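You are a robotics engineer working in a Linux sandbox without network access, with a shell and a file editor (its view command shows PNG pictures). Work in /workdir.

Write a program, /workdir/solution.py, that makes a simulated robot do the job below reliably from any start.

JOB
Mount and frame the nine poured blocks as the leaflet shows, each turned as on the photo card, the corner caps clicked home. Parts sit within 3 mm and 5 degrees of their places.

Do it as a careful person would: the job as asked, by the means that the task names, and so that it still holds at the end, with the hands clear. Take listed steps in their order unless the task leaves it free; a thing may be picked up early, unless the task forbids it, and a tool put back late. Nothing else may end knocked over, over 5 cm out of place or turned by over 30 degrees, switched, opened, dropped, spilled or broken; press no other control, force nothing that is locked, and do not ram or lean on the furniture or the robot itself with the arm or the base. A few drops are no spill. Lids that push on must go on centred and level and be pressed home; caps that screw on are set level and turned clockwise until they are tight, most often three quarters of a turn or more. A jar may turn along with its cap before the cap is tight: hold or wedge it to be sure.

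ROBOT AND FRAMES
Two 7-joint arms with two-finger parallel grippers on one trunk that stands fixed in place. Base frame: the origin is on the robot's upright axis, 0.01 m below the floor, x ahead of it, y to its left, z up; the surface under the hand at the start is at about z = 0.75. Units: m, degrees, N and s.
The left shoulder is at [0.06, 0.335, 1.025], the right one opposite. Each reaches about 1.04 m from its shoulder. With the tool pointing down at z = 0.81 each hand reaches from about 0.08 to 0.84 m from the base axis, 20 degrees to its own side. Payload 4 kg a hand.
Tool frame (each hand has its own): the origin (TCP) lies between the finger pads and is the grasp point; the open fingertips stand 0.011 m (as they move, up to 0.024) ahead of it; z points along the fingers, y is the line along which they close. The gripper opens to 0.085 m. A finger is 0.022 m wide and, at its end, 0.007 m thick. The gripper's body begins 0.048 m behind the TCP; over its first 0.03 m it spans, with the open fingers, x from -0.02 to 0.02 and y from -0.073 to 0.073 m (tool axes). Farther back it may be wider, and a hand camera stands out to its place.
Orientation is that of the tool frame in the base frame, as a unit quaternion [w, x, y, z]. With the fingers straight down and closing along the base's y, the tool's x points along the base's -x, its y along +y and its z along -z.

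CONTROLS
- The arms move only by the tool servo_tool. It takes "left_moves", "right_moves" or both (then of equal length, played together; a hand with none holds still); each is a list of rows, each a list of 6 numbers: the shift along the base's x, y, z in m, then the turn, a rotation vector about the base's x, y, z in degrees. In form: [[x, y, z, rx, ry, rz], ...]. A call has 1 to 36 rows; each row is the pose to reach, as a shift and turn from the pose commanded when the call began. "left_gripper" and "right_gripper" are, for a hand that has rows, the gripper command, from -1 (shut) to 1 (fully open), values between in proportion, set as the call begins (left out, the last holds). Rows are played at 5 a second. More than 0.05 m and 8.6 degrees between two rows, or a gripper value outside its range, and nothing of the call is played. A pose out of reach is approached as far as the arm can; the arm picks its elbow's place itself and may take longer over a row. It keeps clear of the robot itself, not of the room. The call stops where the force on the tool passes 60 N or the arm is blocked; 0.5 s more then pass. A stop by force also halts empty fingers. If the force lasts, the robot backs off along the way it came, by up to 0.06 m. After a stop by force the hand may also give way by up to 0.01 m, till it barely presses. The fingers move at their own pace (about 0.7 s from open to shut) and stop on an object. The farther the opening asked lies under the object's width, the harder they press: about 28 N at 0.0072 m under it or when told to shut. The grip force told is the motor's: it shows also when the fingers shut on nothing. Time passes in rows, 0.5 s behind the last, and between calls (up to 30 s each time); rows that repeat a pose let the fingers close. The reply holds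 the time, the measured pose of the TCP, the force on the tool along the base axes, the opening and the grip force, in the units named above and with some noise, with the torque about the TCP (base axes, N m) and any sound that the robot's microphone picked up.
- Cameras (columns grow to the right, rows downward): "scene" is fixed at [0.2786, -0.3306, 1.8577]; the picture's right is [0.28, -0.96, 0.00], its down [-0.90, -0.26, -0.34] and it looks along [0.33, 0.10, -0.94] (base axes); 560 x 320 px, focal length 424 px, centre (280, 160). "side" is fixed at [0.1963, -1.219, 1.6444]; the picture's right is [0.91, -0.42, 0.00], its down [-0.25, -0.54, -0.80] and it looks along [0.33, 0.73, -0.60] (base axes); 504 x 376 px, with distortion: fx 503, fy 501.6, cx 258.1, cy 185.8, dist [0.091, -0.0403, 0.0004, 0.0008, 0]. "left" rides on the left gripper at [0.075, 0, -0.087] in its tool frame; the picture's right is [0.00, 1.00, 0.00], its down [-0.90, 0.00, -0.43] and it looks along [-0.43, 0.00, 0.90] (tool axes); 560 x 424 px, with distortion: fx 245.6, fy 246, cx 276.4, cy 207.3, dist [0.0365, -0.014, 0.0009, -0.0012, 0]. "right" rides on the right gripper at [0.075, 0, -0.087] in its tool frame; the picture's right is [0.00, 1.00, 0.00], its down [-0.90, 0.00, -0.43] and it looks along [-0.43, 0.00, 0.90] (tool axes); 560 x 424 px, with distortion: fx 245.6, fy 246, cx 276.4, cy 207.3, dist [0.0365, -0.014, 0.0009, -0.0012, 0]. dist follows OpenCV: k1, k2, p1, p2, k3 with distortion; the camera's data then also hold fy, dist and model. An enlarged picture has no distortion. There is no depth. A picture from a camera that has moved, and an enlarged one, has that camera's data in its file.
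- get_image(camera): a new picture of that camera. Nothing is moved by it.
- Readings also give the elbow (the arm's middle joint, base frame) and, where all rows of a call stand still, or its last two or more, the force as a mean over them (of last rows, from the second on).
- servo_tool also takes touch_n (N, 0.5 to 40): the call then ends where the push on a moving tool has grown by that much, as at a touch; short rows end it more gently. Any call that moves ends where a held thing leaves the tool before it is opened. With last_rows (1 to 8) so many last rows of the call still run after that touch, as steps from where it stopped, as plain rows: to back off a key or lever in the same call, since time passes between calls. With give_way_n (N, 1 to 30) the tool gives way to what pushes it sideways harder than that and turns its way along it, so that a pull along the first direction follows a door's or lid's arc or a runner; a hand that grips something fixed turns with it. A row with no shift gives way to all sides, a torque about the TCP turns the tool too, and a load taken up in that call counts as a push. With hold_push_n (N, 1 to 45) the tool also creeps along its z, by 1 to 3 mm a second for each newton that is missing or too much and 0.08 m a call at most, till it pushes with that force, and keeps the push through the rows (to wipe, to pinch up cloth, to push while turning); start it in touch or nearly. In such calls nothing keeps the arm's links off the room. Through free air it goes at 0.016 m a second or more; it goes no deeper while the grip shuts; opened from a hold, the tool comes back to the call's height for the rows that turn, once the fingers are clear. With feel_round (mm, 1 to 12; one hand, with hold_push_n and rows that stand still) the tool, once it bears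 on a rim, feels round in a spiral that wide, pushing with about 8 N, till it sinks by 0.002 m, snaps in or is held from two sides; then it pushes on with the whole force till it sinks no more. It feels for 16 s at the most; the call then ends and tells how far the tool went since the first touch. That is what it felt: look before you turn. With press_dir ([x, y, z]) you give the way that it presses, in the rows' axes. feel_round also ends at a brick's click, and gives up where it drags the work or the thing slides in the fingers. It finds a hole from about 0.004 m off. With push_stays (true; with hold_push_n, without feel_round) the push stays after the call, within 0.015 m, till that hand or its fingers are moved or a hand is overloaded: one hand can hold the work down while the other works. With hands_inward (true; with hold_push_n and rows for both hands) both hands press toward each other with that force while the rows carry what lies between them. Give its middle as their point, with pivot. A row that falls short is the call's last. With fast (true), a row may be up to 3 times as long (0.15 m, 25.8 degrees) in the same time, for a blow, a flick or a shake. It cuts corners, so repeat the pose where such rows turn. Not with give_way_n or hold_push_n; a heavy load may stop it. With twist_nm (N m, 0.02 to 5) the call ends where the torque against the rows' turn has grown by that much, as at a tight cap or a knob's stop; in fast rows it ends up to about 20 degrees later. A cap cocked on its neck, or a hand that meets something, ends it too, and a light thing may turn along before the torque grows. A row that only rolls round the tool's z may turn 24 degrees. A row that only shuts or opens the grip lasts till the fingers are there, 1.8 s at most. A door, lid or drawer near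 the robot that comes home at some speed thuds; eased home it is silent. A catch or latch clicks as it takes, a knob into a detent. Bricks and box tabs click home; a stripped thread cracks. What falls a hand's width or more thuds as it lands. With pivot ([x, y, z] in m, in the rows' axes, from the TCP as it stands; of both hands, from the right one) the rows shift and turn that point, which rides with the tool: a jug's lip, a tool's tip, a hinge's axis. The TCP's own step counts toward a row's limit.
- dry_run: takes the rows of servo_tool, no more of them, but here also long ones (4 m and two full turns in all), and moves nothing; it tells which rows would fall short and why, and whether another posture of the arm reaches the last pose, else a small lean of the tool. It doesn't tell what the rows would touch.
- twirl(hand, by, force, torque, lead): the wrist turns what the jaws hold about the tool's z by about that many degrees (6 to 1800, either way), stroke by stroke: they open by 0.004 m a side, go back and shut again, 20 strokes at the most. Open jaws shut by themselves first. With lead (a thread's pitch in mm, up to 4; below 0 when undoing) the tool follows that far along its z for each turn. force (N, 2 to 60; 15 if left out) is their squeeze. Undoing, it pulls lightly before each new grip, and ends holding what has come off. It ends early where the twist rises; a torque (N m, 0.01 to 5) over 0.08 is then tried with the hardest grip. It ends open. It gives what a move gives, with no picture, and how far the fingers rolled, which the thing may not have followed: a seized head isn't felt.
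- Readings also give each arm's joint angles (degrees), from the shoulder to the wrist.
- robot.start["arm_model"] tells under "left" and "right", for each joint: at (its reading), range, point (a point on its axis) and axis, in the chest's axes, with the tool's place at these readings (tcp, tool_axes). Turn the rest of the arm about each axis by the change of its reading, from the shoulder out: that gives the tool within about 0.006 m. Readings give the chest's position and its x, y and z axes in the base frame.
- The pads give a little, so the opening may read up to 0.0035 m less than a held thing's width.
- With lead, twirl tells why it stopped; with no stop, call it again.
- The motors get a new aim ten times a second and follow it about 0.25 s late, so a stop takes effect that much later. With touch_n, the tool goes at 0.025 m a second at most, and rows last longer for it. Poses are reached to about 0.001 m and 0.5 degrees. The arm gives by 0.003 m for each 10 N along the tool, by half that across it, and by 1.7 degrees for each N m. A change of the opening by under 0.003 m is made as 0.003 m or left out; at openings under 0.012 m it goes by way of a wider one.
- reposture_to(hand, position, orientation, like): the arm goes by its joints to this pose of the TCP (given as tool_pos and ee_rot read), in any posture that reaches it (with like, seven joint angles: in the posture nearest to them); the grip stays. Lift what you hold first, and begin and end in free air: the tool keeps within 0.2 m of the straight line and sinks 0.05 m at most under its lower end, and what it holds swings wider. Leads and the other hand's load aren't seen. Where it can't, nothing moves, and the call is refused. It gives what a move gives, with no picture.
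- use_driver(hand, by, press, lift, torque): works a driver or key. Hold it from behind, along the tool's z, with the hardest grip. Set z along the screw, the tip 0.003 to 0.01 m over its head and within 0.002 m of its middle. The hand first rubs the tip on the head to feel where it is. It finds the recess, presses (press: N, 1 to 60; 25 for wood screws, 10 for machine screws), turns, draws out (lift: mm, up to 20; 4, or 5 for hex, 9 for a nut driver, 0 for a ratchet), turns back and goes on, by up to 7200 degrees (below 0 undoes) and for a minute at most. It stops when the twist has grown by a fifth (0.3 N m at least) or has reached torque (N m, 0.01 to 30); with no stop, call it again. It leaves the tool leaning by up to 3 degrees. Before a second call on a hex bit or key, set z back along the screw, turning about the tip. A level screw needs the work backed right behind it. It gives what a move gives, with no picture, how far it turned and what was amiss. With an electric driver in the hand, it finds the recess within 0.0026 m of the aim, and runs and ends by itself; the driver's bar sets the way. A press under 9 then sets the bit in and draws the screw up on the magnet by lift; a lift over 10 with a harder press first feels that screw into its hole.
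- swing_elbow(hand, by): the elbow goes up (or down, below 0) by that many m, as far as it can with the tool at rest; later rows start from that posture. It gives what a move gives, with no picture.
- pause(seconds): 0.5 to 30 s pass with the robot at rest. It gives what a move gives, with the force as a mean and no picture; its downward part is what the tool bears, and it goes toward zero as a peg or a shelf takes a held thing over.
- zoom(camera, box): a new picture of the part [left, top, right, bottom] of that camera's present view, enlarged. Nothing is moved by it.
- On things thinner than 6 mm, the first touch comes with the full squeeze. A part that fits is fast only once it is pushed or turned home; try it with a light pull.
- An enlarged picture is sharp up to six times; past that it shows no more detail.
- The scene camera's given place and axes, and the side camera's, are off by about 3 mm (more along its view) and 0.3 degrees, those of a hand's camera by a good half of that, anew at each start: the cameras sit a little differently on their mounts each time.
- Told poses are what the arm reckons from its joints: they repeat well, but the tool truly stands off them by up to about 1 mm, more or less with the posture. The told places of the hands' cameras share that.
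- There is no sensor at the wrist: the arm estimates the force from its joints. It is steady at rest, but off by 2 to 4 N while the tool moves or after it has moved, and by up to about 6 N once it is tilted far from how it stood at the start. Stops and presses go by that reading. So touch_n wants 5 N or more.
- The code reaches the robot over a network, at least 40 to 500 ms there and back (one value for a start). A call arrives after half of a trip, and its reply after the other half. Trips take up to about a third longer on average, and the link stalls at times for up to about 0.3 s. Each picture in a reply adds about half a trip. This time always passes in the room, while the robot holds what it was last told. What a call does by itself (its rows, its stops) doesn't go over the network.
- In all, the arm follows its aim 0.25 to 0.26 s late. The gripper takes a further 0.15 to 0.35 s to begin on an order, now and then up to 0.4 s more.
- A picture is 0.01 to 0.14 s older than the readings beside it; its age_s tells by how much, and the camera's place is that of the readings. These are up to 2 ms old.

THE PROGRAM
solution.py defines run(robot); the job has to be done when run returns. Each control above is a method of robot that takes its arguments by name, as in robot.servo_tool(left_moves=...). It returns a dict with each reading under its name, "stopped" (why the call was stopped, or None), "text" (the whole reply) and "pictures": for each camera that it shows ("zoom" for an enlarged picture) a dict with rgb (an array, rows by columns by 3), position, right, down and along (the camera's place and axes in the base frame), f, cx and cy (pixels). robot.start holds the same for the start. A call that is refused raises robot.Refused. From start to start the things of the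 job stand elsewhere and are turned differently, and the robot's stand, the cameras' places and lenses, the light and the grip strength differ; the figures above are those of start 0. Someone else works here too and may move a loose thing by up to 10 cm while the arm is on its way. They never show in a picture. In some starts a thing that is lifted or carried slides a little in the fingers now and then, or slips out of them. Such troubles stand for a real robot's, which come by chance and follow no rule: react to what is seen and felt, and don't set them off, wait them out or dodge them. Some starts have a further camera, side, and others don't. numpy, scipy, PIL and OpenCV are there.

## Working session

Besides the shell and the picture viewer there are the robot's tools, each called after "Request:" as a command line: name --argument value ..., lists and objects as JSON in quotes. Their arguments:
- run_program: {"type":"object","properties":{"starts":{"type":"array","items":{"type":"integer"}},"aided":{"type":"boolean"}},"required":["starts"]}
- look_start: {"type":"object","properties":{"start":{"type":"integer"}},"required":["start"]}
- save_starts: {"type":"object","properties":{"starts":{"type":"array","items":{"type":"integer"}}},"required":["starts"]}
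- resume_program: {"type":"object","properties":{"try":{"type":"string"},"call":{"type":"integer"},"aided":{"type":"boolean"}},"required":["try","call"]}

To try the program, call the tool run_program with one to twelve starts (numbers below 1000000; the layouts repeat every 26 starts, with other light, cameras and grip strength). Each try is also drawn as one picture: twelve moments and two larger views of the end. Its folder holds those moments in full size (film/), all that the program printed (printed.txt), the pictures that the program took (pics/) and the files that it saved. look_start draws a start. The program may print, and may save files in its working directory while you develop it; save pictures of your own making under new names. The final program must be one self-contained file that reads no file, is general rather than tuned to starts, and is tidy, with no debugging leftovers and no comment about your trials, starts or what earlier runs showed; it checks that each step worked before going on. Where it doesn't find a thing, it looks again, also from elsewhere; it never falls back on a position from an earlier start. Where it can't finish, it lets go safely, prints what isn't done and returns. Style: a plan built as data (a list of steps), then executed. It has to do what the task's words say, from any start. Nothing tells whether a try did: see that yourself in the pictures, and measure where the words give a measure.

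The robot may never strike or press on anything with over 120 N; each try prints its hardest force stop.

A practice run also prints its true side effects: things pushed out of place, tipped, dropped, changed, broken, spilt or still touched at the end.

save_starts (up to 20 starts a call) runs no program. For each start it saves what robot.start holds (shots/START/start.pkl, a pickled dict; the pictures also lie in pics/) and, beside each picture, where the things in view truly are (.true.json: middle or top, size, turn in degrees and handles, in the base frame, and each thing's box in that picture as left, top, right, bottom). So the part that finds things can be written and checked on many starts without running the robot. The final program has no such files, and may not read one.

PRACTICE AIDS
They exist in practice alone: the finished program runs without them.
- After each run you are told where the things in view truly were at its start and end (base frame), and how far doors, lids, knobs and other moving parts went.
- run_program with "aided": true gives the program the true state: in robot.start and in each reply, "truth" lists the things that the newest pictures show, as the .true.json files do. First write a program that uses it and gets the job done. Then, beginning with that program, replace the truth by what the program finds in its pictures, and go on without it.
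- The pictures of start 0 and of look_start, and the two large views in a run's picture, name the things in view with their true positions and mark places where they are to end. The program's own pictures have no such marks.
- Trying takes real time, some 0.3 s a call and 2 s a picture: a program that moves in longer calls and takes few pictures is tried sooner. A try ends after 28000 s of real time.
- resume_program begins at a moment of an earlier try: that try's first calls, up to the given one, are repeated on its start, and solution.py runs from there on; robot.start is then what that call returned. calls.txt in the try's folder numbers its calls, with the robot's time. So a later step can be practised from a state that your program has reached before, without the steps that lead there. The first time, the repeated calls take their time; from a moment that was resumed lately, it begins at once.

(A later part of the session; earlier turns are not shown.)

```bash
cd /workdir && cat src/p1_base.py src/p3_rig.py
```

```text
"""Mounts nine poured blocks on their backing board and frames them.

The job is a list of steps (make_plan) that Job carries out. Everything is found with
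the two hand cameras, which are first calibrated on the board. Poses are 4 x 4 matrices
in the base frame; a part's origin is the middle of its underside. The board's x points
to its hanger, and a block's x to the top of its tile on the photo card.
"""
import contextlib
import itertools
from dataclasses import dataclass, field

import cv2
import numpy as np
from scipy import ndimage
from scipy.optimize import least_squares, linear_sum_assignment
from scipy.spatial.transform import Rotation

# The kit (m).
BOARD = np.array([0.254, 0.234, 0.015])
POCKET, POCKET_DEPTH, PITCH = 0.0462, 0.003, 0.062
PIN_X, PIN_Y, PIN_RADIUS, PIN_TOP = 0.118, 0.108, 0.003, 0.036
LAP, HOLE_RADIUS, CAP_RIM = 0.018, 0.0037, 0.010
PHOTO, TILE, TILE_PITCH = 0.248, 0.0714, 0.0814
SIZE = {"block": np.array([0.045, 0.045, 0.018]), "long rail": np.array([0.254, 0.018, 0.014]),
        "short rail": np.array([0.234, 0.018, 0.014]), "cap": np.array([0.016, 0.016, 0.012])}
COUNT = {"block": 1, "long rail": 2, "short rail": 2, "cap": 4}    # of parts that are alike
ROUNDING = {"block": 0.001, "long rail": 0.0005, "short rail": 0.0005}
ATTITUDES = {"block": [(0, 0)], "cap": [(0, 0)] + [(1, yaw) for yaw in range(0, 360, 20)],     # quarter turns over, yaw
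             **dict.fromkeys(("long rail", "short rail"), [(0, 0), (1, 0), (1, 180), (2, 0)])}
POCKETS = [np.array([(1 - row) * PITCH, (1 - column) * PITCH, BOARD[2] - POCKET_DEPTH])
           for row in range(3) for column in range(3)]
PINS = [np.array([x, y, 0.0]) for x in (PIN_X, -PIN_X) for y in (PIN_Y, -PIN_Y)]

# The robot (m).
HANDS = ("right", "left")
SIDE = {"right": -1, "left": 1}
SHOULDER = {hand: np.array([0.06, 0.335 * SIDE[hand], 1.025]) for hand in HANDS}
UPPER_ARM, FOREARM, WRIST_TO_TCP, REACH, FULL_OPENING = 0.421, 0.314, 0.3095, 0.72, 0.085
LEAST_BEND, MOST_BEND = 17.0, 113.0     # degrees; a straighter wrist may flip over
NOMINAL_TABLE = 0.742
UP = np.array([0.0, 0.0, 1.0])
SIDEWAYS = np.array([[1.0, 0, 0], [0, 1, 0], [-1, 0, 0], [0, -1, 0]])
CORNERS = np.array(list(itertools.product((-1, 1), repeat=3)), float)


class Trouble(Exception):
    """Something did not work out; the step it belongs to may be tried again."""


# ---------------------------------------------------------------- geometry

def frame(position=(0, 0, 0), yaw=0.0, rotation=None):
    pose = np.eye(4)
    c, s = np.cos(np.radians(yaw)), np.sin(np.radians(yaw))
    pose[:3, :3] = [[c, -s, 0], [s, c, 0], [0, 0, 1]] if rotation is None else rotation
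    pose[:3, 3] = position
    return pose


def inverse(pose):
    return frame(-pose[:3, :3].T @ pose[:3, 3], rotation=pose[:3, :3].T)


def apply(pose, points):
    return np.asarray(points, float) @ pose[:3, :3].T + pose[:3, 3]


def shifted(pose, shift):
    return frame(shift) @ pose


def at_height(pose, z):
    return shifted(pose, UP * (z - pose[2, 3]))


def from_twist(twist):
    return frame(twist[:3], rotation=cv2.Rodrigues(np.array(twist[3:6], float))[0])


def to_twist(pose):
    return np.r_[pose[:3, 3], Rotation.from_matrix(pose[:3, :3]).as_rotvec()]


def wrap(angle, period=360.0):
    return (angle + period / 2) % period - period / 2


def heading(vector):
    return np.degrees(np.arctan2(vector[..., 1], vector[..., 0]))


def yaw_of(pose):
    """Where the x axis of an upright part, or of a tool with its fingers down, points."""
    return wrap(heading(pose[..., :3, 1]) - 90 * np.sign(pose[..., 2, 2]))


def tilt_of(pose):
    return np.degrees(np.arccos(np.clip(pose[2, 2], -1, 1)))


def unit(vectors):
    return vectors / (np.linalg.norm(vectors, axis=-1, keepdims=True) + 1e-12)


def apart(pose, other):
    return np.linalg.norm(pose[:2, 3] - other[:2, 3])


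def grid(xs, ys, z=0.0):
    x, y = np.meshgrid(xs, ys, indexing="ij")
    return np.stack([x, y, np.full_like(x, z)], axis=-1)


def tool_pose(position, yaw, lean=0.0, roll=0.0):
    """Fingers down, the camera on the side that yaw points to, the fingertips swung that way by lean."""
    turn = Rotation.from_euler("ZYX", [yaw, -lean, 180 + roll], degrees=True)
    return frame(position, rotation=turn.as_matrix())


def bearing(hand, position):
    return heading(np.asarray(position) - SHOULDER[hand])


def tool_numbers(hand, pose):
    """Position, yaw, lean and roll; yaw is unwrapped about the middle of the wrist's range."""
    yaw, pitch, roll = Rotation.from_matrix(pose[:3, :3]).as_euler("ZYX", degrees=True)
    middle = bearing(hand, wrist_of(pose))
    return np.r_[pose[:3, 3], middle + wrap(yaw - middle), -pitch, wrap(roll - 180)]


def wrist_of(pose):
    return pose[..., :3, 3] - WRIST_TO_TCP * pose[..., :3, 2]


def stretch(hand, pose):
    return np.linalg.norm(wrist_of(pose) - SHOULDER[hand], axis=-1)


def wrist_angles(hand, pose):
    """With the elbow up: how far the tool is bent down from the forearm (zero if too far), and the last joint's angle."""
    arm = wrist_of(pose) - SHOULDER[hand]
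    length, outward = np.linalg.norm(arm, axis=-1, keepdims=True), unit(arm * [1, 1, 0])
    rise = np.arcsin(arm[..., 2:] / length) - np.arccos(
        np.clip((FOREARM ** 2 + length ** 2 - UPPER_ARM ** 2) / (2 * FOREARM * length), -1, 1))
    forearm, below = np.cos(rise) * outward + np.sin(rise) * UP, np.sin(rise) * outward - np.cos(rise) * UP
    bend = np.degrees(np.arcsin(np.clip((pose[..., :3, 2] * below).sum(-1), -1, 1)))
    forearm = (forearm[..., None] * pose[..., :3, :3]).sum(-2)
    return np.where(forearm[..., 2] > np.cos(np.radians(MOST_BEND)), bend, 0.0), heading(forearm)


def reachable(hand, pose, spare=0.0):
    wrist = wrist_of(pose)
    bend, twist = wrist_angles(hand, pose)
    return ((stretch(hand, pose) < REACH - spare) & (wrist[..., 0] > 0.2)
            & (np.linalg.norm((wrist - SHOULDER[hand])[..., :2], axis=-1) > 0.27)
            & (bend > LEAST_BEND + 200 * spare) & (abs(twist) < 152 - 500 * spare)
            & (abs(wrap(yaw_of(pose) - bearing(hand, wrist))) < 170))


def fingertip(opening):
    """How far the fingertips stand ahead of the TCP."""
    return np.sqrt(0.0565 ** 2 - (opening / 2 - 0.0065) ** 2) - 0.0325


def gripper_hulls(opening):
    """The gripper as convex pieces, each given by its corners in the tool frame."""
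    def piece(*sections):
        return np.array([[sign * x, y, z] for x, inner, outer, z in sections
                         for sign in (-1, 1) for y in (inner, outer)])
    y, z = opening / 2, fingertip(opening)
    half = [piece((0.011, y, y + 0.007, z), (0.011, y, y + 0.0145, z - 0.038)),
            piece((0.0135, y, y + 0.021, z - 0.037), (0.0145, y + 0.004, y + 0.026, z - 0.068)),
            piece((0.0135, y + 0.015, y + 0.03, z - 0.046), (0.0145, 0.03, 0.068, -0.09)),
            piece((0.0195, y + 0.001, y + 0.02, z - 0.046), (0.0195, 0.004, 0.022, -0.087))]
    return half + [hull * [1, -1, 1] for hull in half] + [
        piece((0.02, -0.022, 0.022, -0.055), (0.031, -0.04, 0.04, -0.085))]


CAMERA_MOUNT = frame([0.075, 0, -0.087], rotation=np.array([[0, -0.9028, -0.43], [1, 0, 0], [0, -0.43, 0.9028]]))


# ---------------------------------------------------------------- pictures

class View:
    """A picture of a hand camera, with the means to go between the room and its pixels."""

    def __init__(self, picture, tool, opening, correction):
        self.rgb = np.ascontiguousarray(picture["rgb"])
        self.colours = self.rgb.astype(np.float32)
        self.focal = np.array([picture["f"], picture.get("fy", picture["f"])], float)
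        self.centre = np.array([picture["cx"], picture["cy"]], float) - 0.5
        self.distortion = np.array(picture.get("dist", np.zeros(5)), float)
        u, _, vt = np.linalg.svd(np.array([picture["right"], picture["down"], picture["along"]], float).T)
        self.told = frame(picture["position"], rotation=u @ vt)
        self.tool, self.opening = tool, opening
        self.correct(correction)

    def correct(self, correction):
        """Takes on a correction of the camera's mount and masks the gripper."""
        self.pose = self.told @ correction
        self.eye = self.pose[:3, 3]
        self.free = np.ones(self.rgb.shape[:2], np.uint8)
        for hull in gripper_hulls(self.opening):
            corners = (hull[:, None] + 0.0012 * CORNERS).reshape(-1, 3)
            pixels = self.project(apply(self.tool, corners))
            cv2.fillConvexPoly(self.free, cv2.convexHull(np.clip(pixels, -2e4, 2e4).astype(np.int32)), 0)

    def project(self, points):
        local = (points - self.eye) @ self.pose[:3, :3]
        depth = np.maximum(local[..., 2], 1e-3)
        x, y = local[..., 0] / depth, local[..., 1] / depth
        if self.distortion.any():
            k1, k2, p1, p2, k3 = self.distortion
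            r2 = np.minimum(x * x + y * y, 2.5)
            gain = 1 + r2 * (k1 + r2 * (k2 + r2 * k3)) + 2 * np.clip(p1 * y + p2 * x, -0.01, 0.01)
            x, y = x * gain + p2 * r2, y * gain + p1 * r2
        return np.stack([x, y], axis=-1) * self.focal + self.centre

    def normalised(self, pixels):
        scaled = (np.asarray(pixels, float).reshape(-1, 1, 2) - self.centre) / self.focal
        return cv2.undistortPoints(scaled, np.eye(3), self.distortion).reshape(-1, 2)

    def read(self, pixels):
        """Colours at a 2-D array of pixels, and which of them show the room."""
        pixels = np.clip(pixels, -10, 1e4).astype(np.float32)
        colours = cv2.remap(self.colours, pixels, None, cv2.INTER_LINEAR, borderMode=cv2.BORDER_REPLICATE)
        return colours, cv2.remap(self.free, pixels, None, cv2.INTER_NEAREST) > 0

    def sample(self, points):
        return self.read(self.project(points))

    def shows(self, points):
        pixels = np.clip(self.project(np.reshape(points, (-1, 1, 3))), -10, 1e4).astype(np.float32)
        return cv2.remap(self.free, pixels, None, cv2.INTER_NEAREST).ravel() > 0


def hidden(eye, points, boxes):
    """Which points lie, as seen from eye, behind one of the boxes (pose, half sizes)."""
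    result = np.zeros(len(points), bool)
    for pose, half in boxes:
        back = inverse(pose)
        start = apply(back, points)
        way = apply(back, eye) - start + 1e-12
        first, second = (-half - start) / way, (half - start) / way
        enter, leave = np.minimum(first, second).max(1), np.maximum(first, second).min(1)
        result |= (enter < leave) & (leave > 0) & (enter < 1)
    return result


# ---------------------------------------------------------------- fitting outlines
# An outline is an array of rows: a point, the edge's direction there, and the way out of the
# thing across that edge. A slack tells how far a pose may be off along and about its own axes
# (m, degrees).

FIXED = [1e-5] * 3 + [1e-3] * 3
STILL = [0.0015, 0.0015, 0.0004, 0.2, 0.2, 1]
LYING = [0.008, 0.008, 0.0006, 0.2, 0.2, 10]
TUMBLED = [0.008, 0.008, 0.012, 12, 12, 10]


def edge(start, end, outward, spacing=0.004, margin=0.002):
    start, end = np.asarray(start, float), np.asarray(end, float)
    length = np.linalg.norm(end - start)
    along = (end - start) / length
    steps = np.linspace(margin, length - margin, max(2, int(length / spacing)))
    return np.hstack([start + steps[:, None] * along, np.tile(np.r_[along, outward], (len(steps), 1))])


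def ring(centre, radius, count=32):
    angles = np.linspace(0, 2 * np.pi, count, endpoint=False)
    outward = np.c_[np.cos(angles), np.sin(angles), np.zeros(count)]
    return np.hstack([centre + radius * outward, np.cross(UP, outward), outward])


def flanks(centre, radius, low, high, eye, spacing):
    """The two upright sides of a cylinder as seen from eye."""
    across = unit(np.cross(UP, eye - centre))
    return np.vstack([edge(centre + radius * side + UP * low, centre + radius * side + UP * high,
                           side, spacing, 0.001) for side in (across, -across)])


def turned_inside_out(outline):
    return outline * np.r_[np.ones(6), -np.ones(3)]


def slope(profiles):
    return ndimage.gaussian_filter1d(profiles, 2.0, axis=1, order=1, mode="nearest")


def dark_to_light(colours):
    red = colours @ np.float32([0.6, 0.4, 0.0])
    return slope(red) / (red.mean(1, keepdims=True) + 20)


def any_change(colours):
    tints = colours / (colours.sum(2, keepdims=True) + 40)
    return (np.linalg.norm(slope(colours), axis=2) / (2.3 * colours.mean((1, 2))[:, None] + 40)
            + 2.3 * np.linalg.norm(slope(tints), axis=2))


@dataclass
class Fit:
    pose: np.ndarray
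    share: float = 0.0
    count: int = 0
    information: np.ndarray = field(default_factory=lambda: np.zeros((6, 6)))

    def good(self, share=0.6, count=20):
        return self.share >= share and self.count >= count


def seek_edges(view, pose, outline, reach, contrast, blockers):
    """Looks across each visible outline point for the edge in the picture."""
    points = apply(pose, outline[:, :3])
    visible = view.shows(points) & ~hidden(view.eye, points, blockers)
    if not visible.any():
        return None
    outline, points = outline[visible], points[visible]
    pixels = view.project(points)
    along = unit(view.project(points + 1e-4 * outline[:, 3:6] @ pose[:3, :3].T) - pixels)
    out = view.project(points + 1e-4 * outline[:, 6:9] @ pose[:3, :3].T) - pixels
    normal = along[:, ::-1] * [1, -1]
    normal *= np.where((normal * out).sum(1) < 0, -1, 1)[:, None]
    scale = view.focal[0] / np.maximum((points - view.eye) @ view.pose[:3, 2], 0.03)
    span = np.maximum(reach * scale, 2.0)
    steps = np.arange(-np.ceil(span.max()) - 2, np.ceil(span.max()) + 2.1, 0.5)
    lines = pixels[:, None] + steps[:, None] * normal[:, None]
    reads = [view.read(lines + offset * along[:, None]) for offset in (-1.5, 0, 1.5)]
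    strength = contrast(sum(colours for colours, _ in reads) / 3) * reads[1][1]
    peaks = (strength == ndimage.maximum_filter1d(strength, 3, axis=1)) & (abs(steps) <= span[:, None])
    rating = np.where(peaks, strength * (1 - 0.6 * (steps / span[:, None]) ** 2), 0)
    best, rows = np.clip(rating.argmax(1), 1, len(steps) - 2), np.arange(len(points))
    before, top, after = (strength[rows, best + k] for k in (-1, 0, 1))
    offset = steps[best] + 0.25 * np.clip((after - before) / np.maximum(2 * top - before - after, 1e-9), -1, 1)
    weight = np.clip((top * peaks[rows, best] - 0.004) / 0.012, 0, 1)
    return view, outline[:, :3], pixels + offset[:, None] * normal, normal, weight, scale


def fit_outline(views, pose, outline, slack, reaches, contrast=dark_to_light, blockers=()):
    """Moves pose till outline(eye) lies on the edges in the views."""
    start = pose
    stiffness = np.diag(1 / np.r_[slack[:3], np.radians(slack[3:])] ** 2)
    nudges = [from_twist(1e-5 * row) for row in np.eye(6)]
    for reach in reaches:
        found = [seek_edges(view, pose, outline(apply(inverse(pose), view.eye)), reach, contrast, blockers)
                 for view in views]
        found = [item for item in found if item is not None]
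        if not found:
            return Fit(start)
        weight, scale = (np.concatenate([item[k] for item in found]) for k in (4, 5))
        noise = np.maximum(0.45, 0.00012 * scale)

        def misfit(trial):
            return np.concatenate([((view.project(apply(trial, points)) - pixels) * normal).sum(1)
                                   for view, points, pixels, normal, _, _ in found])

        for shrink in (1.0, 0.6, 0.4, 0.25, 0.15, 0.15):
            error = misfit(pose)
            jacobian = np.stack([(misfit(pose @ nudge) - error) / 1e-5 for nudge in nudges], axis=1)
            width = np.maximum(2 * noise, shrink * reach * scale)
            trust = weight / (1 + (error / width) ** 2) ** 2 / (2 * noise) ** 2
            information = jacobian.T @ (jacobian * trust[:, None])
            pull = jacobian.T @ (trust * error) + stiffness @ to_twist(inverse(start) @ pose)
            pose = pose @ from_twist(-np.linalg.solve(information + stiffness, pull))
    agrees = (abs(misfit(pose)) < 2.5 * noise) & (weight > 0.15)
    return Fit(pose, agrees.mean(), int(agrees.sum()), information)


# ---------------------------------------------------------------- the board

def pin_outline(eye, pin):
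    """The sides and the far rim of a pin, which is light on a dark ground."""
    rim = ring(pin + UP * (PIN_TOP - 0.001), PIN_RADIUS, 24)
    far = ((eye - rim[:, :3]) * rim[:, 6:]).sum(1) < 0
    return turned_inside_out(np.vstack([rim[far], flanks(pin, PIN_RADIUS, BOARD[2], PIN_TOP - 0.001, eye, 0.002)]))


def board_outline(eye, empty=range(9), rails=()):
    """The edges of the dark mat, of its empty pockets and of the pins; rails are the places of mounted ones."""
    rows = [pin_outline(eye, pin) for pin in PINS]
    for centre, half, sign in [(np.zeros(3), BOARD / 2, 1)] + [(POCKETS[k], np.full(3, POCKET / 2), -1) for k in empty]:
        for normal in SIDEWAYS:
            middle, along = centre + half * normal, half * np.cross(UP, normal)
            if (eye - middle) @ (sign * normal) > 0:
                middle[2] = BOARD[2] - POCKET_DEPTH
            else:
                middle[2] = BOARD[2] + SIZE["long rail"][2] * any(sign > 0 and rail @ normal > 0.1 for rail in rails)
            rows.append(edge(middle - along, middle + along, sign * normal, 0.005 if sign < 0 else 0.003, 0.004))
    return np.vstack(rows)


def spot_board(view, table, empty):
    """A rough pose of the board (either way round) from the pattern of its dark mat, and a score."""
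    cell = 0.004
    points = grid(np.arange(0.15, 1.1, cell), np.arange(-0.65, 0.65, cell), table + BOARD[2])
    colours, seen = view.sample(points)
    warmth = np.log(colours[..., 0] + 8) * 2 - np.log(colours[..., 2] + 8)
    dark = np.where(seen, np.clip((np.percentile(warmth[seen], 65) - warmth - 0.6) / 0.3, -1, 1), 0)
    local = grid(*[np.arange(-48, 49) * cell] * 2)
    best = (-1.0, None)
    for yaw in range(-90, 90, 3):
        x, y, _ = np.moveaxis(apply(frame(yaw=-yaw), local), -1, 0)
        outside = np.maximum(abs(x) - BOARD[0] / 2, abs(y) - BOARD[1] / 2)
        pocket = ((np.maximum(abs(wrap(x, PITCH)), abs(wrap(y, PITCH))) < POCKET / 2)
                  & (np.maximum(abs(x), abs(y)) < 1.5 * PITCH))
        mat = (outside < 0) & ~pocket
        light = ((outside > 0) & (outside < 0.012)) | (pocket & (len(empty) > 4))
        pattern = (mat / mat.sum() - light / light.sum()) / 2
        score = cv2.filter2D(dark.astype(np.float32), -1, pattern.astype(np.float32), borderType=cv2.BORDER_CONSTANT)
        if score.max() > best[0]:
            best = (score.max(), frame([*points.reshape(-1, 3)[score.argmax(), :2], table], yaw))
    return best


def goldness(colours):
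    logs = np.log(colours + 8.0)
    return (logs[..., 0] + logs[..., 1]) / 2 - logs[..., 2]


def hanger_evidence(view, board):
    """How much the place beyond the board's +x edge looks like the brass hanger; None if unseen."""
    points = apply(board, grid(BOARD[0] / 2 + np.arange(0.004, 0.026, 0.001), np.arange(-0.02, 0.02, 0.001), 0.004))
    colours, seen = view.sample(points)
    if not seen.all():
        return None
    gold = goldness(colours)
    halves = np.split(gold - np.percentile(gold, 30), 2, axis=1)
    return min(np.percentile(half, 92) for half in halves)


def calibrate(views, fits, board):
    """The camera mount's correction and the board's pose that make all views of the board agree.

    The board's height is known from touching it.
    """
    arm = np.diag(np.r_[[0.00025] * 3, [0.0008] * 3] ** 2)
    weights = [np.linalg.cholesky(np.linalg.inv(np.linalg.inv(fit.information + np.eye(6)) + arm)).T for fit in fits]
    seen = [inverse(view.pose) @ fit.pose for view, fit in zip(views, fits)]

    def level(x):
        return frame(board[:3, 3] + x[6:9], yaw_of(board) + np.degrees(x[9]))

    def misfit(x):
        back, correction = inverse(level(x)), from_twist(x[:6])
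        return np.concatenate([weight @ to_twist(back @ view.told @ correction @ pose)
                               for weight, view, pose in zip(weights, views, seen)]
                              + [x[:3] / 0.002, x[3:6] / 0.004, x[8:9] / 0.0003])

    x = least_squares(misfit, np.zeros(10), x_scale=1e-3, loss="soft_l1", f_scale=2.0).x
    return from_twist(x[:6]), level(x)


# ---------------------------------------------------------------- the arms

class Rig:
    """The robot's controls in terms of absolute poses."""

    def __init__(self, robot):
        self.robot = robot
        self.reply = robot.start
        self.aim = {hand: self.pose(hand) for hand in HANDS}    # the commanded poses, which rows start from
        self.snaps = 0      # how many have been heard
        self.correction = {hand: np.eye(4) for hand in HANDS}
        self.lens = {hand: robot.start["pictures"].get(hand) or robot.get_image(camera=hand)["pictures"][hand]
                     for hand in HANDS}

    def pose(self, hand):
        w, x, y, z = self.reply[hand + "_ee_rot"]
        return frame(self.reply[hand + "_tool_pos"], rotation=Rotation.from_quat([x, y, z, w]).as_matrix())

    def opening(self, hand):
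        return float(np.clip(self.reply[hand + "_width"], 0, FULL_OPENING))

    def force(self, hand):
        return np.array(self.reply[hand + "_wrist_force"], float)

    def wound_up(self, hand):
        """Whether the arm has drifted far from its working posture."""
        angles = self.reply[hand + "_joint angles"]
        return abs(angles[2]) > 60 or abs(angles[4]) > 100 or angles[5] < 0 or max(map(abs, angles)) > 170

    def play(self, hand, poses, opening=None, **options):
        """Plays one row for each pose; tells why they were stopped, if they were."""
        start = self.aim[hand]
        if opening is not None:
            options[hand + "_gripper"] = float(np.clip(2 * opening / FULL_OPENING - 1, -1, 1))
        options[hand + "_moves"] = [np.r_[(pose - start)[:3, 3], np.degrees(to_twist(pose @ inverse(start))[3:])].tolist()
                                    for pose in poses]
        self.reply = self.robot.servo_tool(**options)
        self.snaps += any(sound in str(self.reply.get("heard")) for sound in ("snap", "click"))
        stopped = self.reply["stopped"] or next((name for name in self.reply if "out of reach" in name), None)
        self.aim[hand] = poses[-1]
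        if stopped:
            here = self.pose(hand)
            line = between(hand, [start, *poses], 0.0002) if "touch_n" in options else [here]
            self.aim[hand] = min(line, key=lambda pose: np.linalg.norm((pose - here)[:3, 3]))
        return stopped

    def rest(self, hand, rows=3, opening=None, **options):
        return self.play(hand, [self.aim[hand]] * rows, opening, **options)

    def move(self, hand, *poses, opening=None, step=0.04, rest=0, **options):
        """Goes through the poses; tells why it was stopped, if it was."""
        path = between(hand, [self.aim[hand], *poses], step)
        path += path[-1:] * rest
        for first in range(0, len(path), 36):
            stopped = self.play(hand, path[first:first + 36], opening, **options)
            if stopped:
                return stopped
        return None

    def glide(self, hand, *poses, **options):
        """A move that comes to rest in free air, where the arm's wandering about its aim can be averaged."""
        stopped = self.move(hand, *poses, rest=3, **options)
        error = to_twist(inverse(self.aim[hand]) @ self.pose(hand))
        usual = np.linalg.norm(error[:3]) < 0.002 and np.linalg.norm(error[3:]) < 0.02
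        self.aim[hand] = self.aim[hand] @ from_twist(error * (0.25 if usual else 1.0))
        return stopped

    def lift(self, hand, by, step=0.008):
        return self.glide(hand, shifted(self.aim[hand], UP * by), step=step)

    def lower(self, hand, by, force, step=0.001):
        return self.move(hand, shifted(self.aim[hand], -UP * by), step=step, rest=1, touch_n=force)

    def unfold(self, hand):
        """Brings the arm into its working posture: elbow up, the wrist in the middle of its range."""
        for x, y, z in ((0.46, 0.38, 1.05), (0.46, 0.3, 1.1), (0.4, 0.45, 1.12), (0.52, 0.25, 1.05)):
            position = [x, y * SIDE[hand], z]
            try:
                self.reply = self.robot.reposture_to(hand=hand, position=position, orientation=[0, 1, 0, 0],
                                                     like=[0, 15, 0, 90, 0, 75, 0])
                self.aim[hand] = self.pose(hand)
                if not self.reply["stopped"]:
                    return
            except self.robot.Refused:
                shift = np.array(position) - self.aim[hand][:3, 3]
                self.play(hand, [shifted(self.aim[hand], shift * part) for part in np.linspace(0.05, 1, 20)])
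        raise Trouble(f"the {hand} arm can't take its working posture")

    def outlook(self, hand):
        """What the hand's camera has in view, without taking a picture."""
        camera = self.pose(hand) @ CAMERA_MOUNT
        picture = dict(self.lens[hand], position=camera[:3, 3], right=camera[:3, 0], down=camera[:3, 1], along=camera[:3, 2])
        return View(picture, self.pose(hand), self.opening(hand), self.correction[hand])

    def view(self, hand, points=None):
        """A picture of the hand's camera, enlarged round the points if any are given."""
        size, part = np.array(self.lens[hand]["rgb"].shape[1::-1], float), 1.0
        if points is not None:
            pixels = np.clip(self.outlook(hand).project(points), 0, size)
            part = max(((np.ptp(pixels, axis=0) + 12) / size).max(), 0.2)
        if part > 0.85:
            picture = self.robot.get_image(camera=hand)["pictures"][hand]
        else:
            half = part * size / 2
            middle = np.clip((pixels.min(0) + pixels.max(0)) / 2, half, size - half)
            box = [int(round(value)) for value in np.r_[middle - half, middle + half]]
            picture = self.robot.zoom(camera=hand, box=box)["pictures"]["zoom"]
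        return View(picture, self.pose(hand), self.opening(hand), self.correction[hand])


def camera_pose(hand, point, yaw, lean, distance, ahead=12.0):
    """A tool pose whose camera sees point clear of the fingers, leaning less or drawn in if need be."""
    for lean in np.arange(lean, -26, -3):
        turn = tool_pose([0, 0, 0], yaw, lean)
        camera = turn @ CAMERA_MOUNT
        sight = camera[:3, :3] @ [0, -np.sin(np.radians(ahead)), np.cos(np.radians(ahead))]
        pose = shifted(turn, point - distance * sight - camera[:3, 3])
        if wrist_angles(hand, pose)[0] > LEAST_BEND + 3 and np.linalg.norm((wrist_of(pose) - SHOULDER[hand])[:2]) > 0.27:
            break
    return within_reach(hand, pose)


def within_reach(hand, pose):
    """The pose, moved toward or away from the shoulder till the arm can take it."""
    outward = unit((wrist_of(pose) - SHOULDER[hand]) * [1, 1, 0])
    shifts = np.array(sorted(np.arange(-100, 101) * 0.003, key=abs))
    poses = np.tile(pose, (len(shifts), 1, 1))
    poses[:, :3, 3] += shifts[:, None] * outward
    fine = ((stretch(hand, poses) < REACH) & (wrist_angles(hand, poses)[0] > LEAST_BEND)
            & ((wrist_of(poses) - SHOULDER[hand]) @ outward > 0.27))
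    return poses[fine.argmax()]


def between(hand, poses, step, turn=8.0):
    """Evenly spaced poses through the given ones, never turning the wrist across the end of its range."""
    numbers, path = [tool_numbers(hand, pose) for pose in poses], []
    for here, there in zip(numbers, numbers[1:]):
        count = int(max(np.linalg.norm((there - here)[:3]) / step, abs((there - here)[3:]).sum() / turn)) + 1
        path += [tool_pose(row[:3], *row[3:]) for row in np.linspace(here, there, count + 1)[1:]]
    return path
```

```bash
cd /workdir && cat src/p2_card.py src/p2_parts.py
```

```text
# ---------------------------------------------------------------- the photo card

def spot_photo(view):
    """The corners (pixels, clockwise from top left) of the largest colourful four-sided patch."""
    low, high = view.rgb.min(2), view.rgb.max(2)
    hue = cv2.cvtColor(view.rgb, cv2.COLOR_RGB2HSV)[..., 0]
    vivid = (high - low > 0.45 * high) & (high > 60)
    best, corners = 60, None
    for level in range(50, 200, 12):
        mask = cv2.morphologyEx(((low < level) & (view.free > 0)).astype(np.uint8), cv2.MORPH_OPEN, np.ones((3, 3)))
        for contour in cv2.findContours(mask, cv2.RETR_LIST, cv2.CHAIN_APPROX_SIMPLE)[0]:
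            area = cv2.contourArea(contour)
            quad = cv2.approxPolyDP(cv2.convexHull(contour), 0.13 * np.sqrt(area), True)[:, 0]
            if area < 3000 or len(quad) != 4:
                continue
            inside, filled = np.zeros((2, *mask.shape), np.uint8)
            cv2.fillConvexPoly(inside, quad, 1)
            cv2.drawContours(filled, [contour], 0, 1, -1)
            likeness = (inside & filled).sum() / (inside | filled).sum()
            hues = np.sort(np.histogram(hue[(inside > 0) & vivid], 6, (0, 180))[0])
            score = hues[:4].sum() * likeness ** 8
            if likeness > 0.9 and score > best:
                quad = quad[np.argsort(heading(quad - quad.mean(0)))]
                best, corners = score, quad.astype(float)
    return corners


def photo_outline(_eye):
    return np.vstack([edge(PHOTO / 2 * (n - np.cross(UP, n)), PHOTO / 2 * (n + np.cross(UP, n)), n) for n in SIDEWAYS])


def locate_photo(view):
    corners = spot_photo(view)
    if corners is None:
        return None
    model = PHOTO / 2 * np.array([[1.0, 1, 0], [1, -1, 0], [-1, -1, 0], [-1, 1, 0]])
    _, turn, place = cv2.solvePnP(model, view.normalised(corners), np.eye(3), None, flags=cv2.SOLVEPNP_IPPE)
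    rough = view.pose @ from_twist(np.r_[place.ravel(), turn.ravel()])
    fit = fit_outline([view], rough, photo_outline, [0.03] * 3 + [10] * 3, (0.012, 0.006, 0.003))
    return fit.pose if fit.good() else None


def overexposure(tile):
    """By how much more than a fifth of a tile is burnt out."""
    return max((np.median(tile, axis=-1) > 251).mean() - 0.2, 0.0)


def read_photo(view, photo):
    """The nine tiles, row by row from the hanger's side; None if the view doesn't show them all."""
    fit = fit_outline([view], photo, photo_outline, [0.01] * 3 + [3] * 3, (0.004, 0.002, 0.001))
    margin = grid(PHOTO / 2 + np.linspace(0.002, 0.006, 5), np.linspace(-0.025, 0.025, 50))
    photo = max((fit.pose @ frame(yaw=yaw) for yaw in (0, 90, 180, 270)),
                key=lambda pose: np.ptp(goldness(view.sample(apply(pose, margin))[0]).mean(0)))
    steps = ((np.arange(90) + 0.5) / 90 - 0.5) * TILE
    samples = [view.sample(apply(photo, grid(steps, steps) + pocket * [1, 1, 0] * TILE_PITCH / PITCH))
               for pocket in POCKETS]
    if not fit.good(0.8) or not all(seen.all() for _, seen in samples):
        return None
    return [colours for colours, _ in samples]


# ---------------------------------------------------------------- loose parts

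class Overhead:
    """Views laid flat on a level plane and blended, with their colours told relative to the table's."""

    CELL = 0.002

    def __init__(self, views, z, centre=None, radius=0.44):
        centre = views[0].eye if centre is None else centre
        steps = np.arange(-radius, radius, self.CELL)
        self.points = grid(centre[0] + steps, centre[1] + steps, z)
        colours, seen = (np.array(layers) for layers in zip(*(view.sample(self.points) for view in views)))
        weights = np.float32(seen / np.maximum(seen.sum(0), 1))[..., None]
        self.colours, self.seen = (weights * colours).sum(0), seen.any(0)
        relative = tones(colours) - np.array([table_tone(view) for view in views])[:, None, None]
        self.light, self.red, self.gold = np.moveaxis((weights * relative).sum(0), -1, 0)

    def bare(self):
        return looks_bare(self.light, self.red, self.gold) & self.seen

    def brown(self):
        tinted = (3 * self.red - 2 * self.gold > 0.08) & (self.red > -0.02) & self.seen
        return tinted * np.clip((-self.light - 0.1) / 0.3, 0, 1)

    def mean_over(self, values, inner, outer):
        """The mean of values over a ring round each cell."""
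        count = int(outer / self.CELL) + 1
        distance = np.hypot(*np.mgrid[-count:count + 1, -count:count + 1]) * self.CELL
        return smear(values, (distance >= inner) & (distance <= outer))

    def peaks(self, score, least, spacing):
        top = (score > least) & (score == ndimage.maximum_filter(score, int(2 * spacing / self.CELL) | 1))
        return sorted(zip(*np.nonzero(top)), key=lambda cell: -score[cell])


def smear(values, kernel):
    return cv2.filter2D(np.float32(values), -1, np.float32(kernel / kernel.sum()), borderType=cv2.BORDER_CONSTANT)


def tones(colours):
    """Lightness, redness and goldness on a logarithmic scale."""
    logs = np.log(colours + 8.0)
    return np.stack([logs[..., 1], logs[..., 0] - logs[..., 1], goldness(colours)], axis=-1)


def table_tone(view):
    """The commonest light, warm colour of a view."""
    values = tones(cv2.blur(view.rgb, (5, 5))[::5, ::5][view.free[::5, ::5] > 0].astype(np.float32))
    values = values[values[:, 0] > np.percentile(values[:, 0], 92) - 0.55]
    trials = values[::len(values) // 150 + 1]
    alike = (abs(values - trials[:, None]) < [0.3, 0.05, 0.08]).all(2)
    return np.median(values[alike[np.argmax(alike.sum(1) * np.clip(trials[:, 2], 0.02, 0.2))]], axis=0)


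def looks_bare(light, red, gold):
    return (light > -0.6) & (light < 0.5) & (abs(red) < 0.12) & (gold > -0.14 + 0.2 * np.maximum(light, 0)) & (gold < 0.2)


def contrasts(patches):
    """Colour patches (..., pixels, 3) as unit vectors that don't depend on light and glare."""
    centred = patches - patches.mean(-2, keepdims=True)
    return unit(centred.reshape(*patches.shape[:-2], -1)).astype(np.float32)


def tile_colours(tile, points, blur):
    """What the top of a block shows at points of its own frame."""
    pixel = SIZE["block"][0] / len(tile)
    where = (points[..., 1::-1] / pixel + len(tile) / 2 - 0.5).astype(np.float32)
    return cv2.remap(cv2.GaussianBlur(tile, (0, 0), blur / pixel), where, None, cv2.INTER_LINEAR,
                     borderMode=cv2.BORDER_REPLICATE)


def spot_blocks(overhead, tiles):
    """(tile number, pose) for the places that are most like each of the tiles in pattern and tint."""
    rows, columns = np.mgrid[-10:11, -10:11]
    disc = np.hypot(rows, columns) <= 10.5
    offsets = np.c_[rows[disc], columns[disc], np.zeros(disc.sum())] * overhead.CELL
    x, y = rows[disc], columns[disc]
    shading = np.linalg.qr(np.float32([x ** 0, x, y, x * x, x * y, y * y]).T)[0]

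    def pattern(patches):
        return contrasts(patches - shading @ (shading.T @ patches))

    yaws = np.arange(0, 360, 6)
    turned = np.array([apply(frame(yaw=-yaw), offsets) for yaw in yaws])
    bank = np.vstack([pattern(tile_colours(tile, turned, 0.0014)) for tile in tiles.values()])
    colours = cv2.GaussianBlur(overhead.colours, (0, 0), 0.5)
    cells = np.argwhere((overhead.mean_over(overhead.bare(), 0, 0.02) < 0.85)
                        & (overhead.mean_over(overhead.seen, 0, 0.021) > 0.98))
    score, choice = np.zeros((2, *overhead.seen.shape, len(tiles)))
    for first in range(0, len(cells), 2000):
        i, j = cells[first:first + 2000].T
        patches = colours[np.clip(i[:, None] + rows[disc], 0, len(colours) - 1),
                          np.clip(j[:, None] + columns[disc], 0, len(colours) - 1)]
        likeness = (pattern(patches) @ bank.T).reshape(len(i), len(tiles), -1)
        score[i, j], choice[i, j] = likeness.max(2), yaws[likeness.argmax(2)]
    tints, found = unit(smear(colours, disc)), []
    for index, (number, tile) in enumerate(tiles.items()):
        rating = score[..., index] - np.linalg.norm(tints - unit(tile.mean((0, 1))), axis=-1)
        found += [(number, frame(overhead.points[cell] - UP * SIZE["block"][2], choice[cell][index]))
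                  for cell in overhead.peaks(rating, 0.4, 0.008)[:3]]
    return found


def match_block(view, pose, tile, slack=FIXED):
    """Moves a block's pose till its top lies on its tile's pattern; gives the pose and the likeness."""
    steps = np.linspace(-0.0205, 0.0205, 42)
    points = grid(steps, steps, SIZE["block"][2])
    start, rounds, slack = pose, 6 * (slack is not FIXED), np.r_[slack[:3], np.radians(slack[3:])]
    wanted, likeness = tile_colours(tile, points, 0.0004), 0.0
    for blur in (2.5, 1.0):
        seen = view.sample(apply(pose, points))[1].astype(np.float32)
        if seen.mean() < 0.5:
            return start, 0.0

        def pattern(colours):
            def smooth(width):
                return (cv2.GaussianBlur(colours * seen[..., None], (0, 0), width)
                        / (cv2.GaussianBlur(seen, (0, 0), width)[..., None] + 1e-6))
            detail = smooth(blur) - smooth(7.0)
            strength = np.sqrt(cv2.GaussianBlur((detail ** 2).sum(2), (0, 0), 5.0))[..., None]
            return contrasts((detail / (strength + 0.3 * np.median(strength) + 0.1))[seen > 0])

        def shown(trial):
            return pattern(view.sample(apply(trial, points))[0])

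        target = pattern(wanted)
        nudges = np.diag([2e-4] * 3 + [1e-2] * 3)
        for _ in range(rounds):
            now = shown(pose)
            jacobian = np.stack([(shown(pose @ from_twist(n)) - now) / n.sum() for n in nudges], axis=1) / 0.03
            pull = jacobian.T @ (now - target) / 0.03 + to_twist(inverse(start) @ pose) / slack ** 2
            pose = pose @ from_twist(-np.linalg.solve(jacobian.T @ jacobian + np.diag(slack ** -2.0), pull))
        likeness = float(shown(pose) @ target)
    return pose, likeness


def spot_rails(overhead):
    """(score, pose) for each long, narrow brown bar."""
    brown = overhead.brown()
    local = grid(*[np.arange(-72, 73) * overhead.CELL] * 2)
    yaws = np.arange(-90, 90, 2.5)
    score, choice = np.full(brown.shape, -1.0), np.zeros(brown.shape)
    for yaw in yaws:
        x, y, _ = np.moveaxis(abs(apply(frame(yaw=-yaw), local)), -1, 0)
        bar = np.clip((0.14 - x) / 0.035, 0, 1) * np.clip((0.011 - y) / 0.005, 0, 1)
        value = smear(brown, bar) - smear(brown, (x < 0.12) & (abs(y - 0.018) < 0.003))
        choice[value > score] = yaw
        score = np.maximum(score, value)
    return [(score[cell], frame(overhead.points[cell] - UP * SIZE["long rail"][2] / 2, choice[cell]))
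            for cell in overhead.peaks(score, 0.52, 0.014)]


def spot_caps(overhead, on_table):
    """(score, pose) for each small brass spot, with on_table only for those that the bare table surrounds."""
    gold = np.clip(overhead.gold, 0, 0.5) * overhead.seen * (overhead.red < 0.7 * overhead.gold)
    score = overhead.mean_over(gold, 0, 0.008) - 1.5 * overhead.mean_over(gold, 0.013, 0.018)
    if on_table:
        score *= overhead.mean_over(overhead.bare(), 0.013, 0.02) > 0.55
    return [(score[cell], frame(overhead.points[cell] - UP * SIZE["cap"][2] / 2))
            for cell in overhead.peaks(score, 0.22, 0.012)]


def solids(kind):
    """A part as boxes (pose in its frame, half sizes)."""
    half = SIZE[kind] / 2
    if "rail" not in kind:
        return [(frame(UP * half), half)]
    tongue = half[2] * (0.5 if kind == "long rail" else 1.5)
    return [(frame(UP * half), half - [LAP, 0, 0])] + [
        (frame([end * (half[0] - LAP / 2), 0, tongue]), np.array([LAP, LAP, half[2]]) / 2) for end in (1, -1)]


def attitude(kind, turned):
    """A part's own frame when it lies overturned by so many quarter turns: a rail rolls, a cap tips toward +x."""
    rotation = Rotation.from_euler("y" if kind == "cap" else "x", 90 * turned, degrees=True).as_matrix()
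    return frame(UP * abs(rotation @ SIZE[kind]) / 2, rotation=rotation) @ frame(-UP * SIZE[kind] / 2)


def cap_outline(eye):
    """A cap's silhouette; seen aslant its underside mirrors the table, and is left out."""
    radius, height = SIZE["cap"][0] / 2, SIZE["cap"][2]
    rings = [(radius, 0.0)] + [(radius * k, height - (height - CAP_RIM) * k * k) for k in (1, 0.7, 0.35)]
    surface = np.vstack([ring(UP * z, r, 48)[:, :3] for r, z in rings])
    sight = unit(UP * height / 2 - eye)
    flat = (surface - eye) @ np.linalg.svd(sight[None])[2][1:].T / ((surface - eye) @ sight)[:, None]
    hull = surface[cv2.convexHull(np.float32(flat * 1e4), returnPoints=False).ravel()]
    sides = np.roll(hull, -1, axis=0) - hull
    ways = np.r_[0, np.cumsum(np.linalg.norm(np.cross(sides, sight), axis=1))]
    place = np.interp(np.linspace(0, ways[-1], 56, endpoint=False), ways, np.arange(len(ways)))
    side = place.astype(int)
    points = hull[side] + (place - side)[:, None] * sides[side]
    rows = np.hstack([points, unit(sides[side]), unit(points - UP * height / 2)])
    return rows[points[:, 2] > 1e-4] if -0.7 < unit(eye)[2] < 0 else rows


def part_outline(kind, eye, turned=0):
    """A part's silhouette as seen from eye (in its own frame), with the holes of a rail."""
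    if turned:
        pose = attitude(kind, turned)
        rows = part_outline(kind, apply(inverse(pose), eye))
        return (rows.reshape(-1, 3) @ pose[:3, :3].T).reshape(-1, 9) + np.r_[pose[:3, 3], np.zeros(6)]
    if kind == "cap":
        return cap_outline(eye)
    rows = []
    for pose, half in solids(kind):
        normals = [sign * axis for axis in np.eye(3) for sign in (1, -1)]
        facing = [(eye - pose[:3, 3] - half * normal) @ normal > 0 for normal in normals]
        for (a, front), (b, back) in itertools.permutations(zip(normals, facing), 2):
            if front and not back and a @ b == 0:
                middle, along = pose[:3, 3] + half * (a + b), half * np.cross(a, b)
                grazing = unit(np.cross(along, eye - middle))
                middle += ROUNDING[kind] * (grazing * np.sign(grazing @ (a + b)) - a - b)
                spacing = 0.003 if np.linalg.norm(along) > 0.05 else 0.0015
                rows.append(edge(middle - along, middle + along, a + b, spacing, 0.002))
    rows = np.vstack(rows)
    beside = rows[:, :3] + 0.0008 * rows[:, 6:]
    rows = [rows[~hidden(eye, 2 * beside - eye, solids(kind))]]
    if "rail" in kind:
        length, _, height = SIZE[kind]
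        middle = height * (0.25 if kind == "long rail" else 0.75)
        face = np.sign(eye[2] - middle)
        holes = np.vstack([ring([end * (length - LAP) / 2, 0, middle + face * height / 4], HOLE_RADIUS, 16) for end in (1, -1)])
        steep = face * unit(eye - holes[:, :3])[:, 2] > 0.3
        rows.append(holes[steep & ~hidden(eye, holes[:, :3] + 0.0003 * face * UP, solids(kind))])
    return np.vstack(rows)


def brass_to_plain(colours):
    return 0.3 * any_change(colours) - 0.25 * slope(goldness(colours))


def fit_part(views, kind, pose, slack, reaches, blockers=(), turned=0):
    contrast = brass_to_plain if kind == "cap" else any_change
    return fit_outline(views, pose, lambda eye: part_outline(kind, eye, turned), slack, reaches, contrast, blockers)


def shows_hole(view, pose):
    """Whether the top of a cap is an even face round a hole rather than its shining dome."""
    tops = np.array([ring(UP * SIZE["cap"], radius, 48)[:, :3] for radius in np.linspace(0.001, 0.0064, 10)])
    logs = np.log(view.sample(apply(pose, tops))[0] + 8)
    face = np.median(logs[-4:], axis=(0, 1))
    hole, unevenness = (np.percentile(np.linalg.norm(rings - face, axis=-1), level) for rings, level in ((logs[:3], 50), (logs[-4:], 80)))
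    print("      hole", round(hole, 3), round(unevenness, 3))  #D
    return hole > 3 * unevenness


def rail_quality(views, kind, turned, fit):
    """How well a rail agrees with the views, all over and at its worse end."""
    def end_outline(eye, sign):
        rows = part_outline(kind, eye, turned)
        return rows[(sign * rows[:, 0] > SIZE[kind][0] / 2 - LAP + 0.002) & (abs(rows[:, 3]) < 0.99 + turned)]
    ends = [fit_outline(views, fit.pose, lambda eye: end_outline(eye, sign), FIXED, (0.002,), any_change) for sign in (1, -1)]
    return fit.share * min(end.share for end in ends) * (0.9 if turned else 1.0)


def identify_rail(views, kinds, pose, slack):
    """(quality, kind, quarter turns, pose) of the rail that lies at about this pose."""
    best = (0.0, None, 0, pose)
    for turned, yaw in ATTITUDES["long rail"]:
        for kind in kinds if best[0] < 0.85 else ():
            fit = fit_part(views, kind, pose @ frame(yaw=yaw), slack, (0.007, 0.004, 0.002), turned=turned)
            best = max(best, (rail_quality(views, kind, turned, fit), kind, turned, fit.pose), key=lambda option: option[0])
    return best
```

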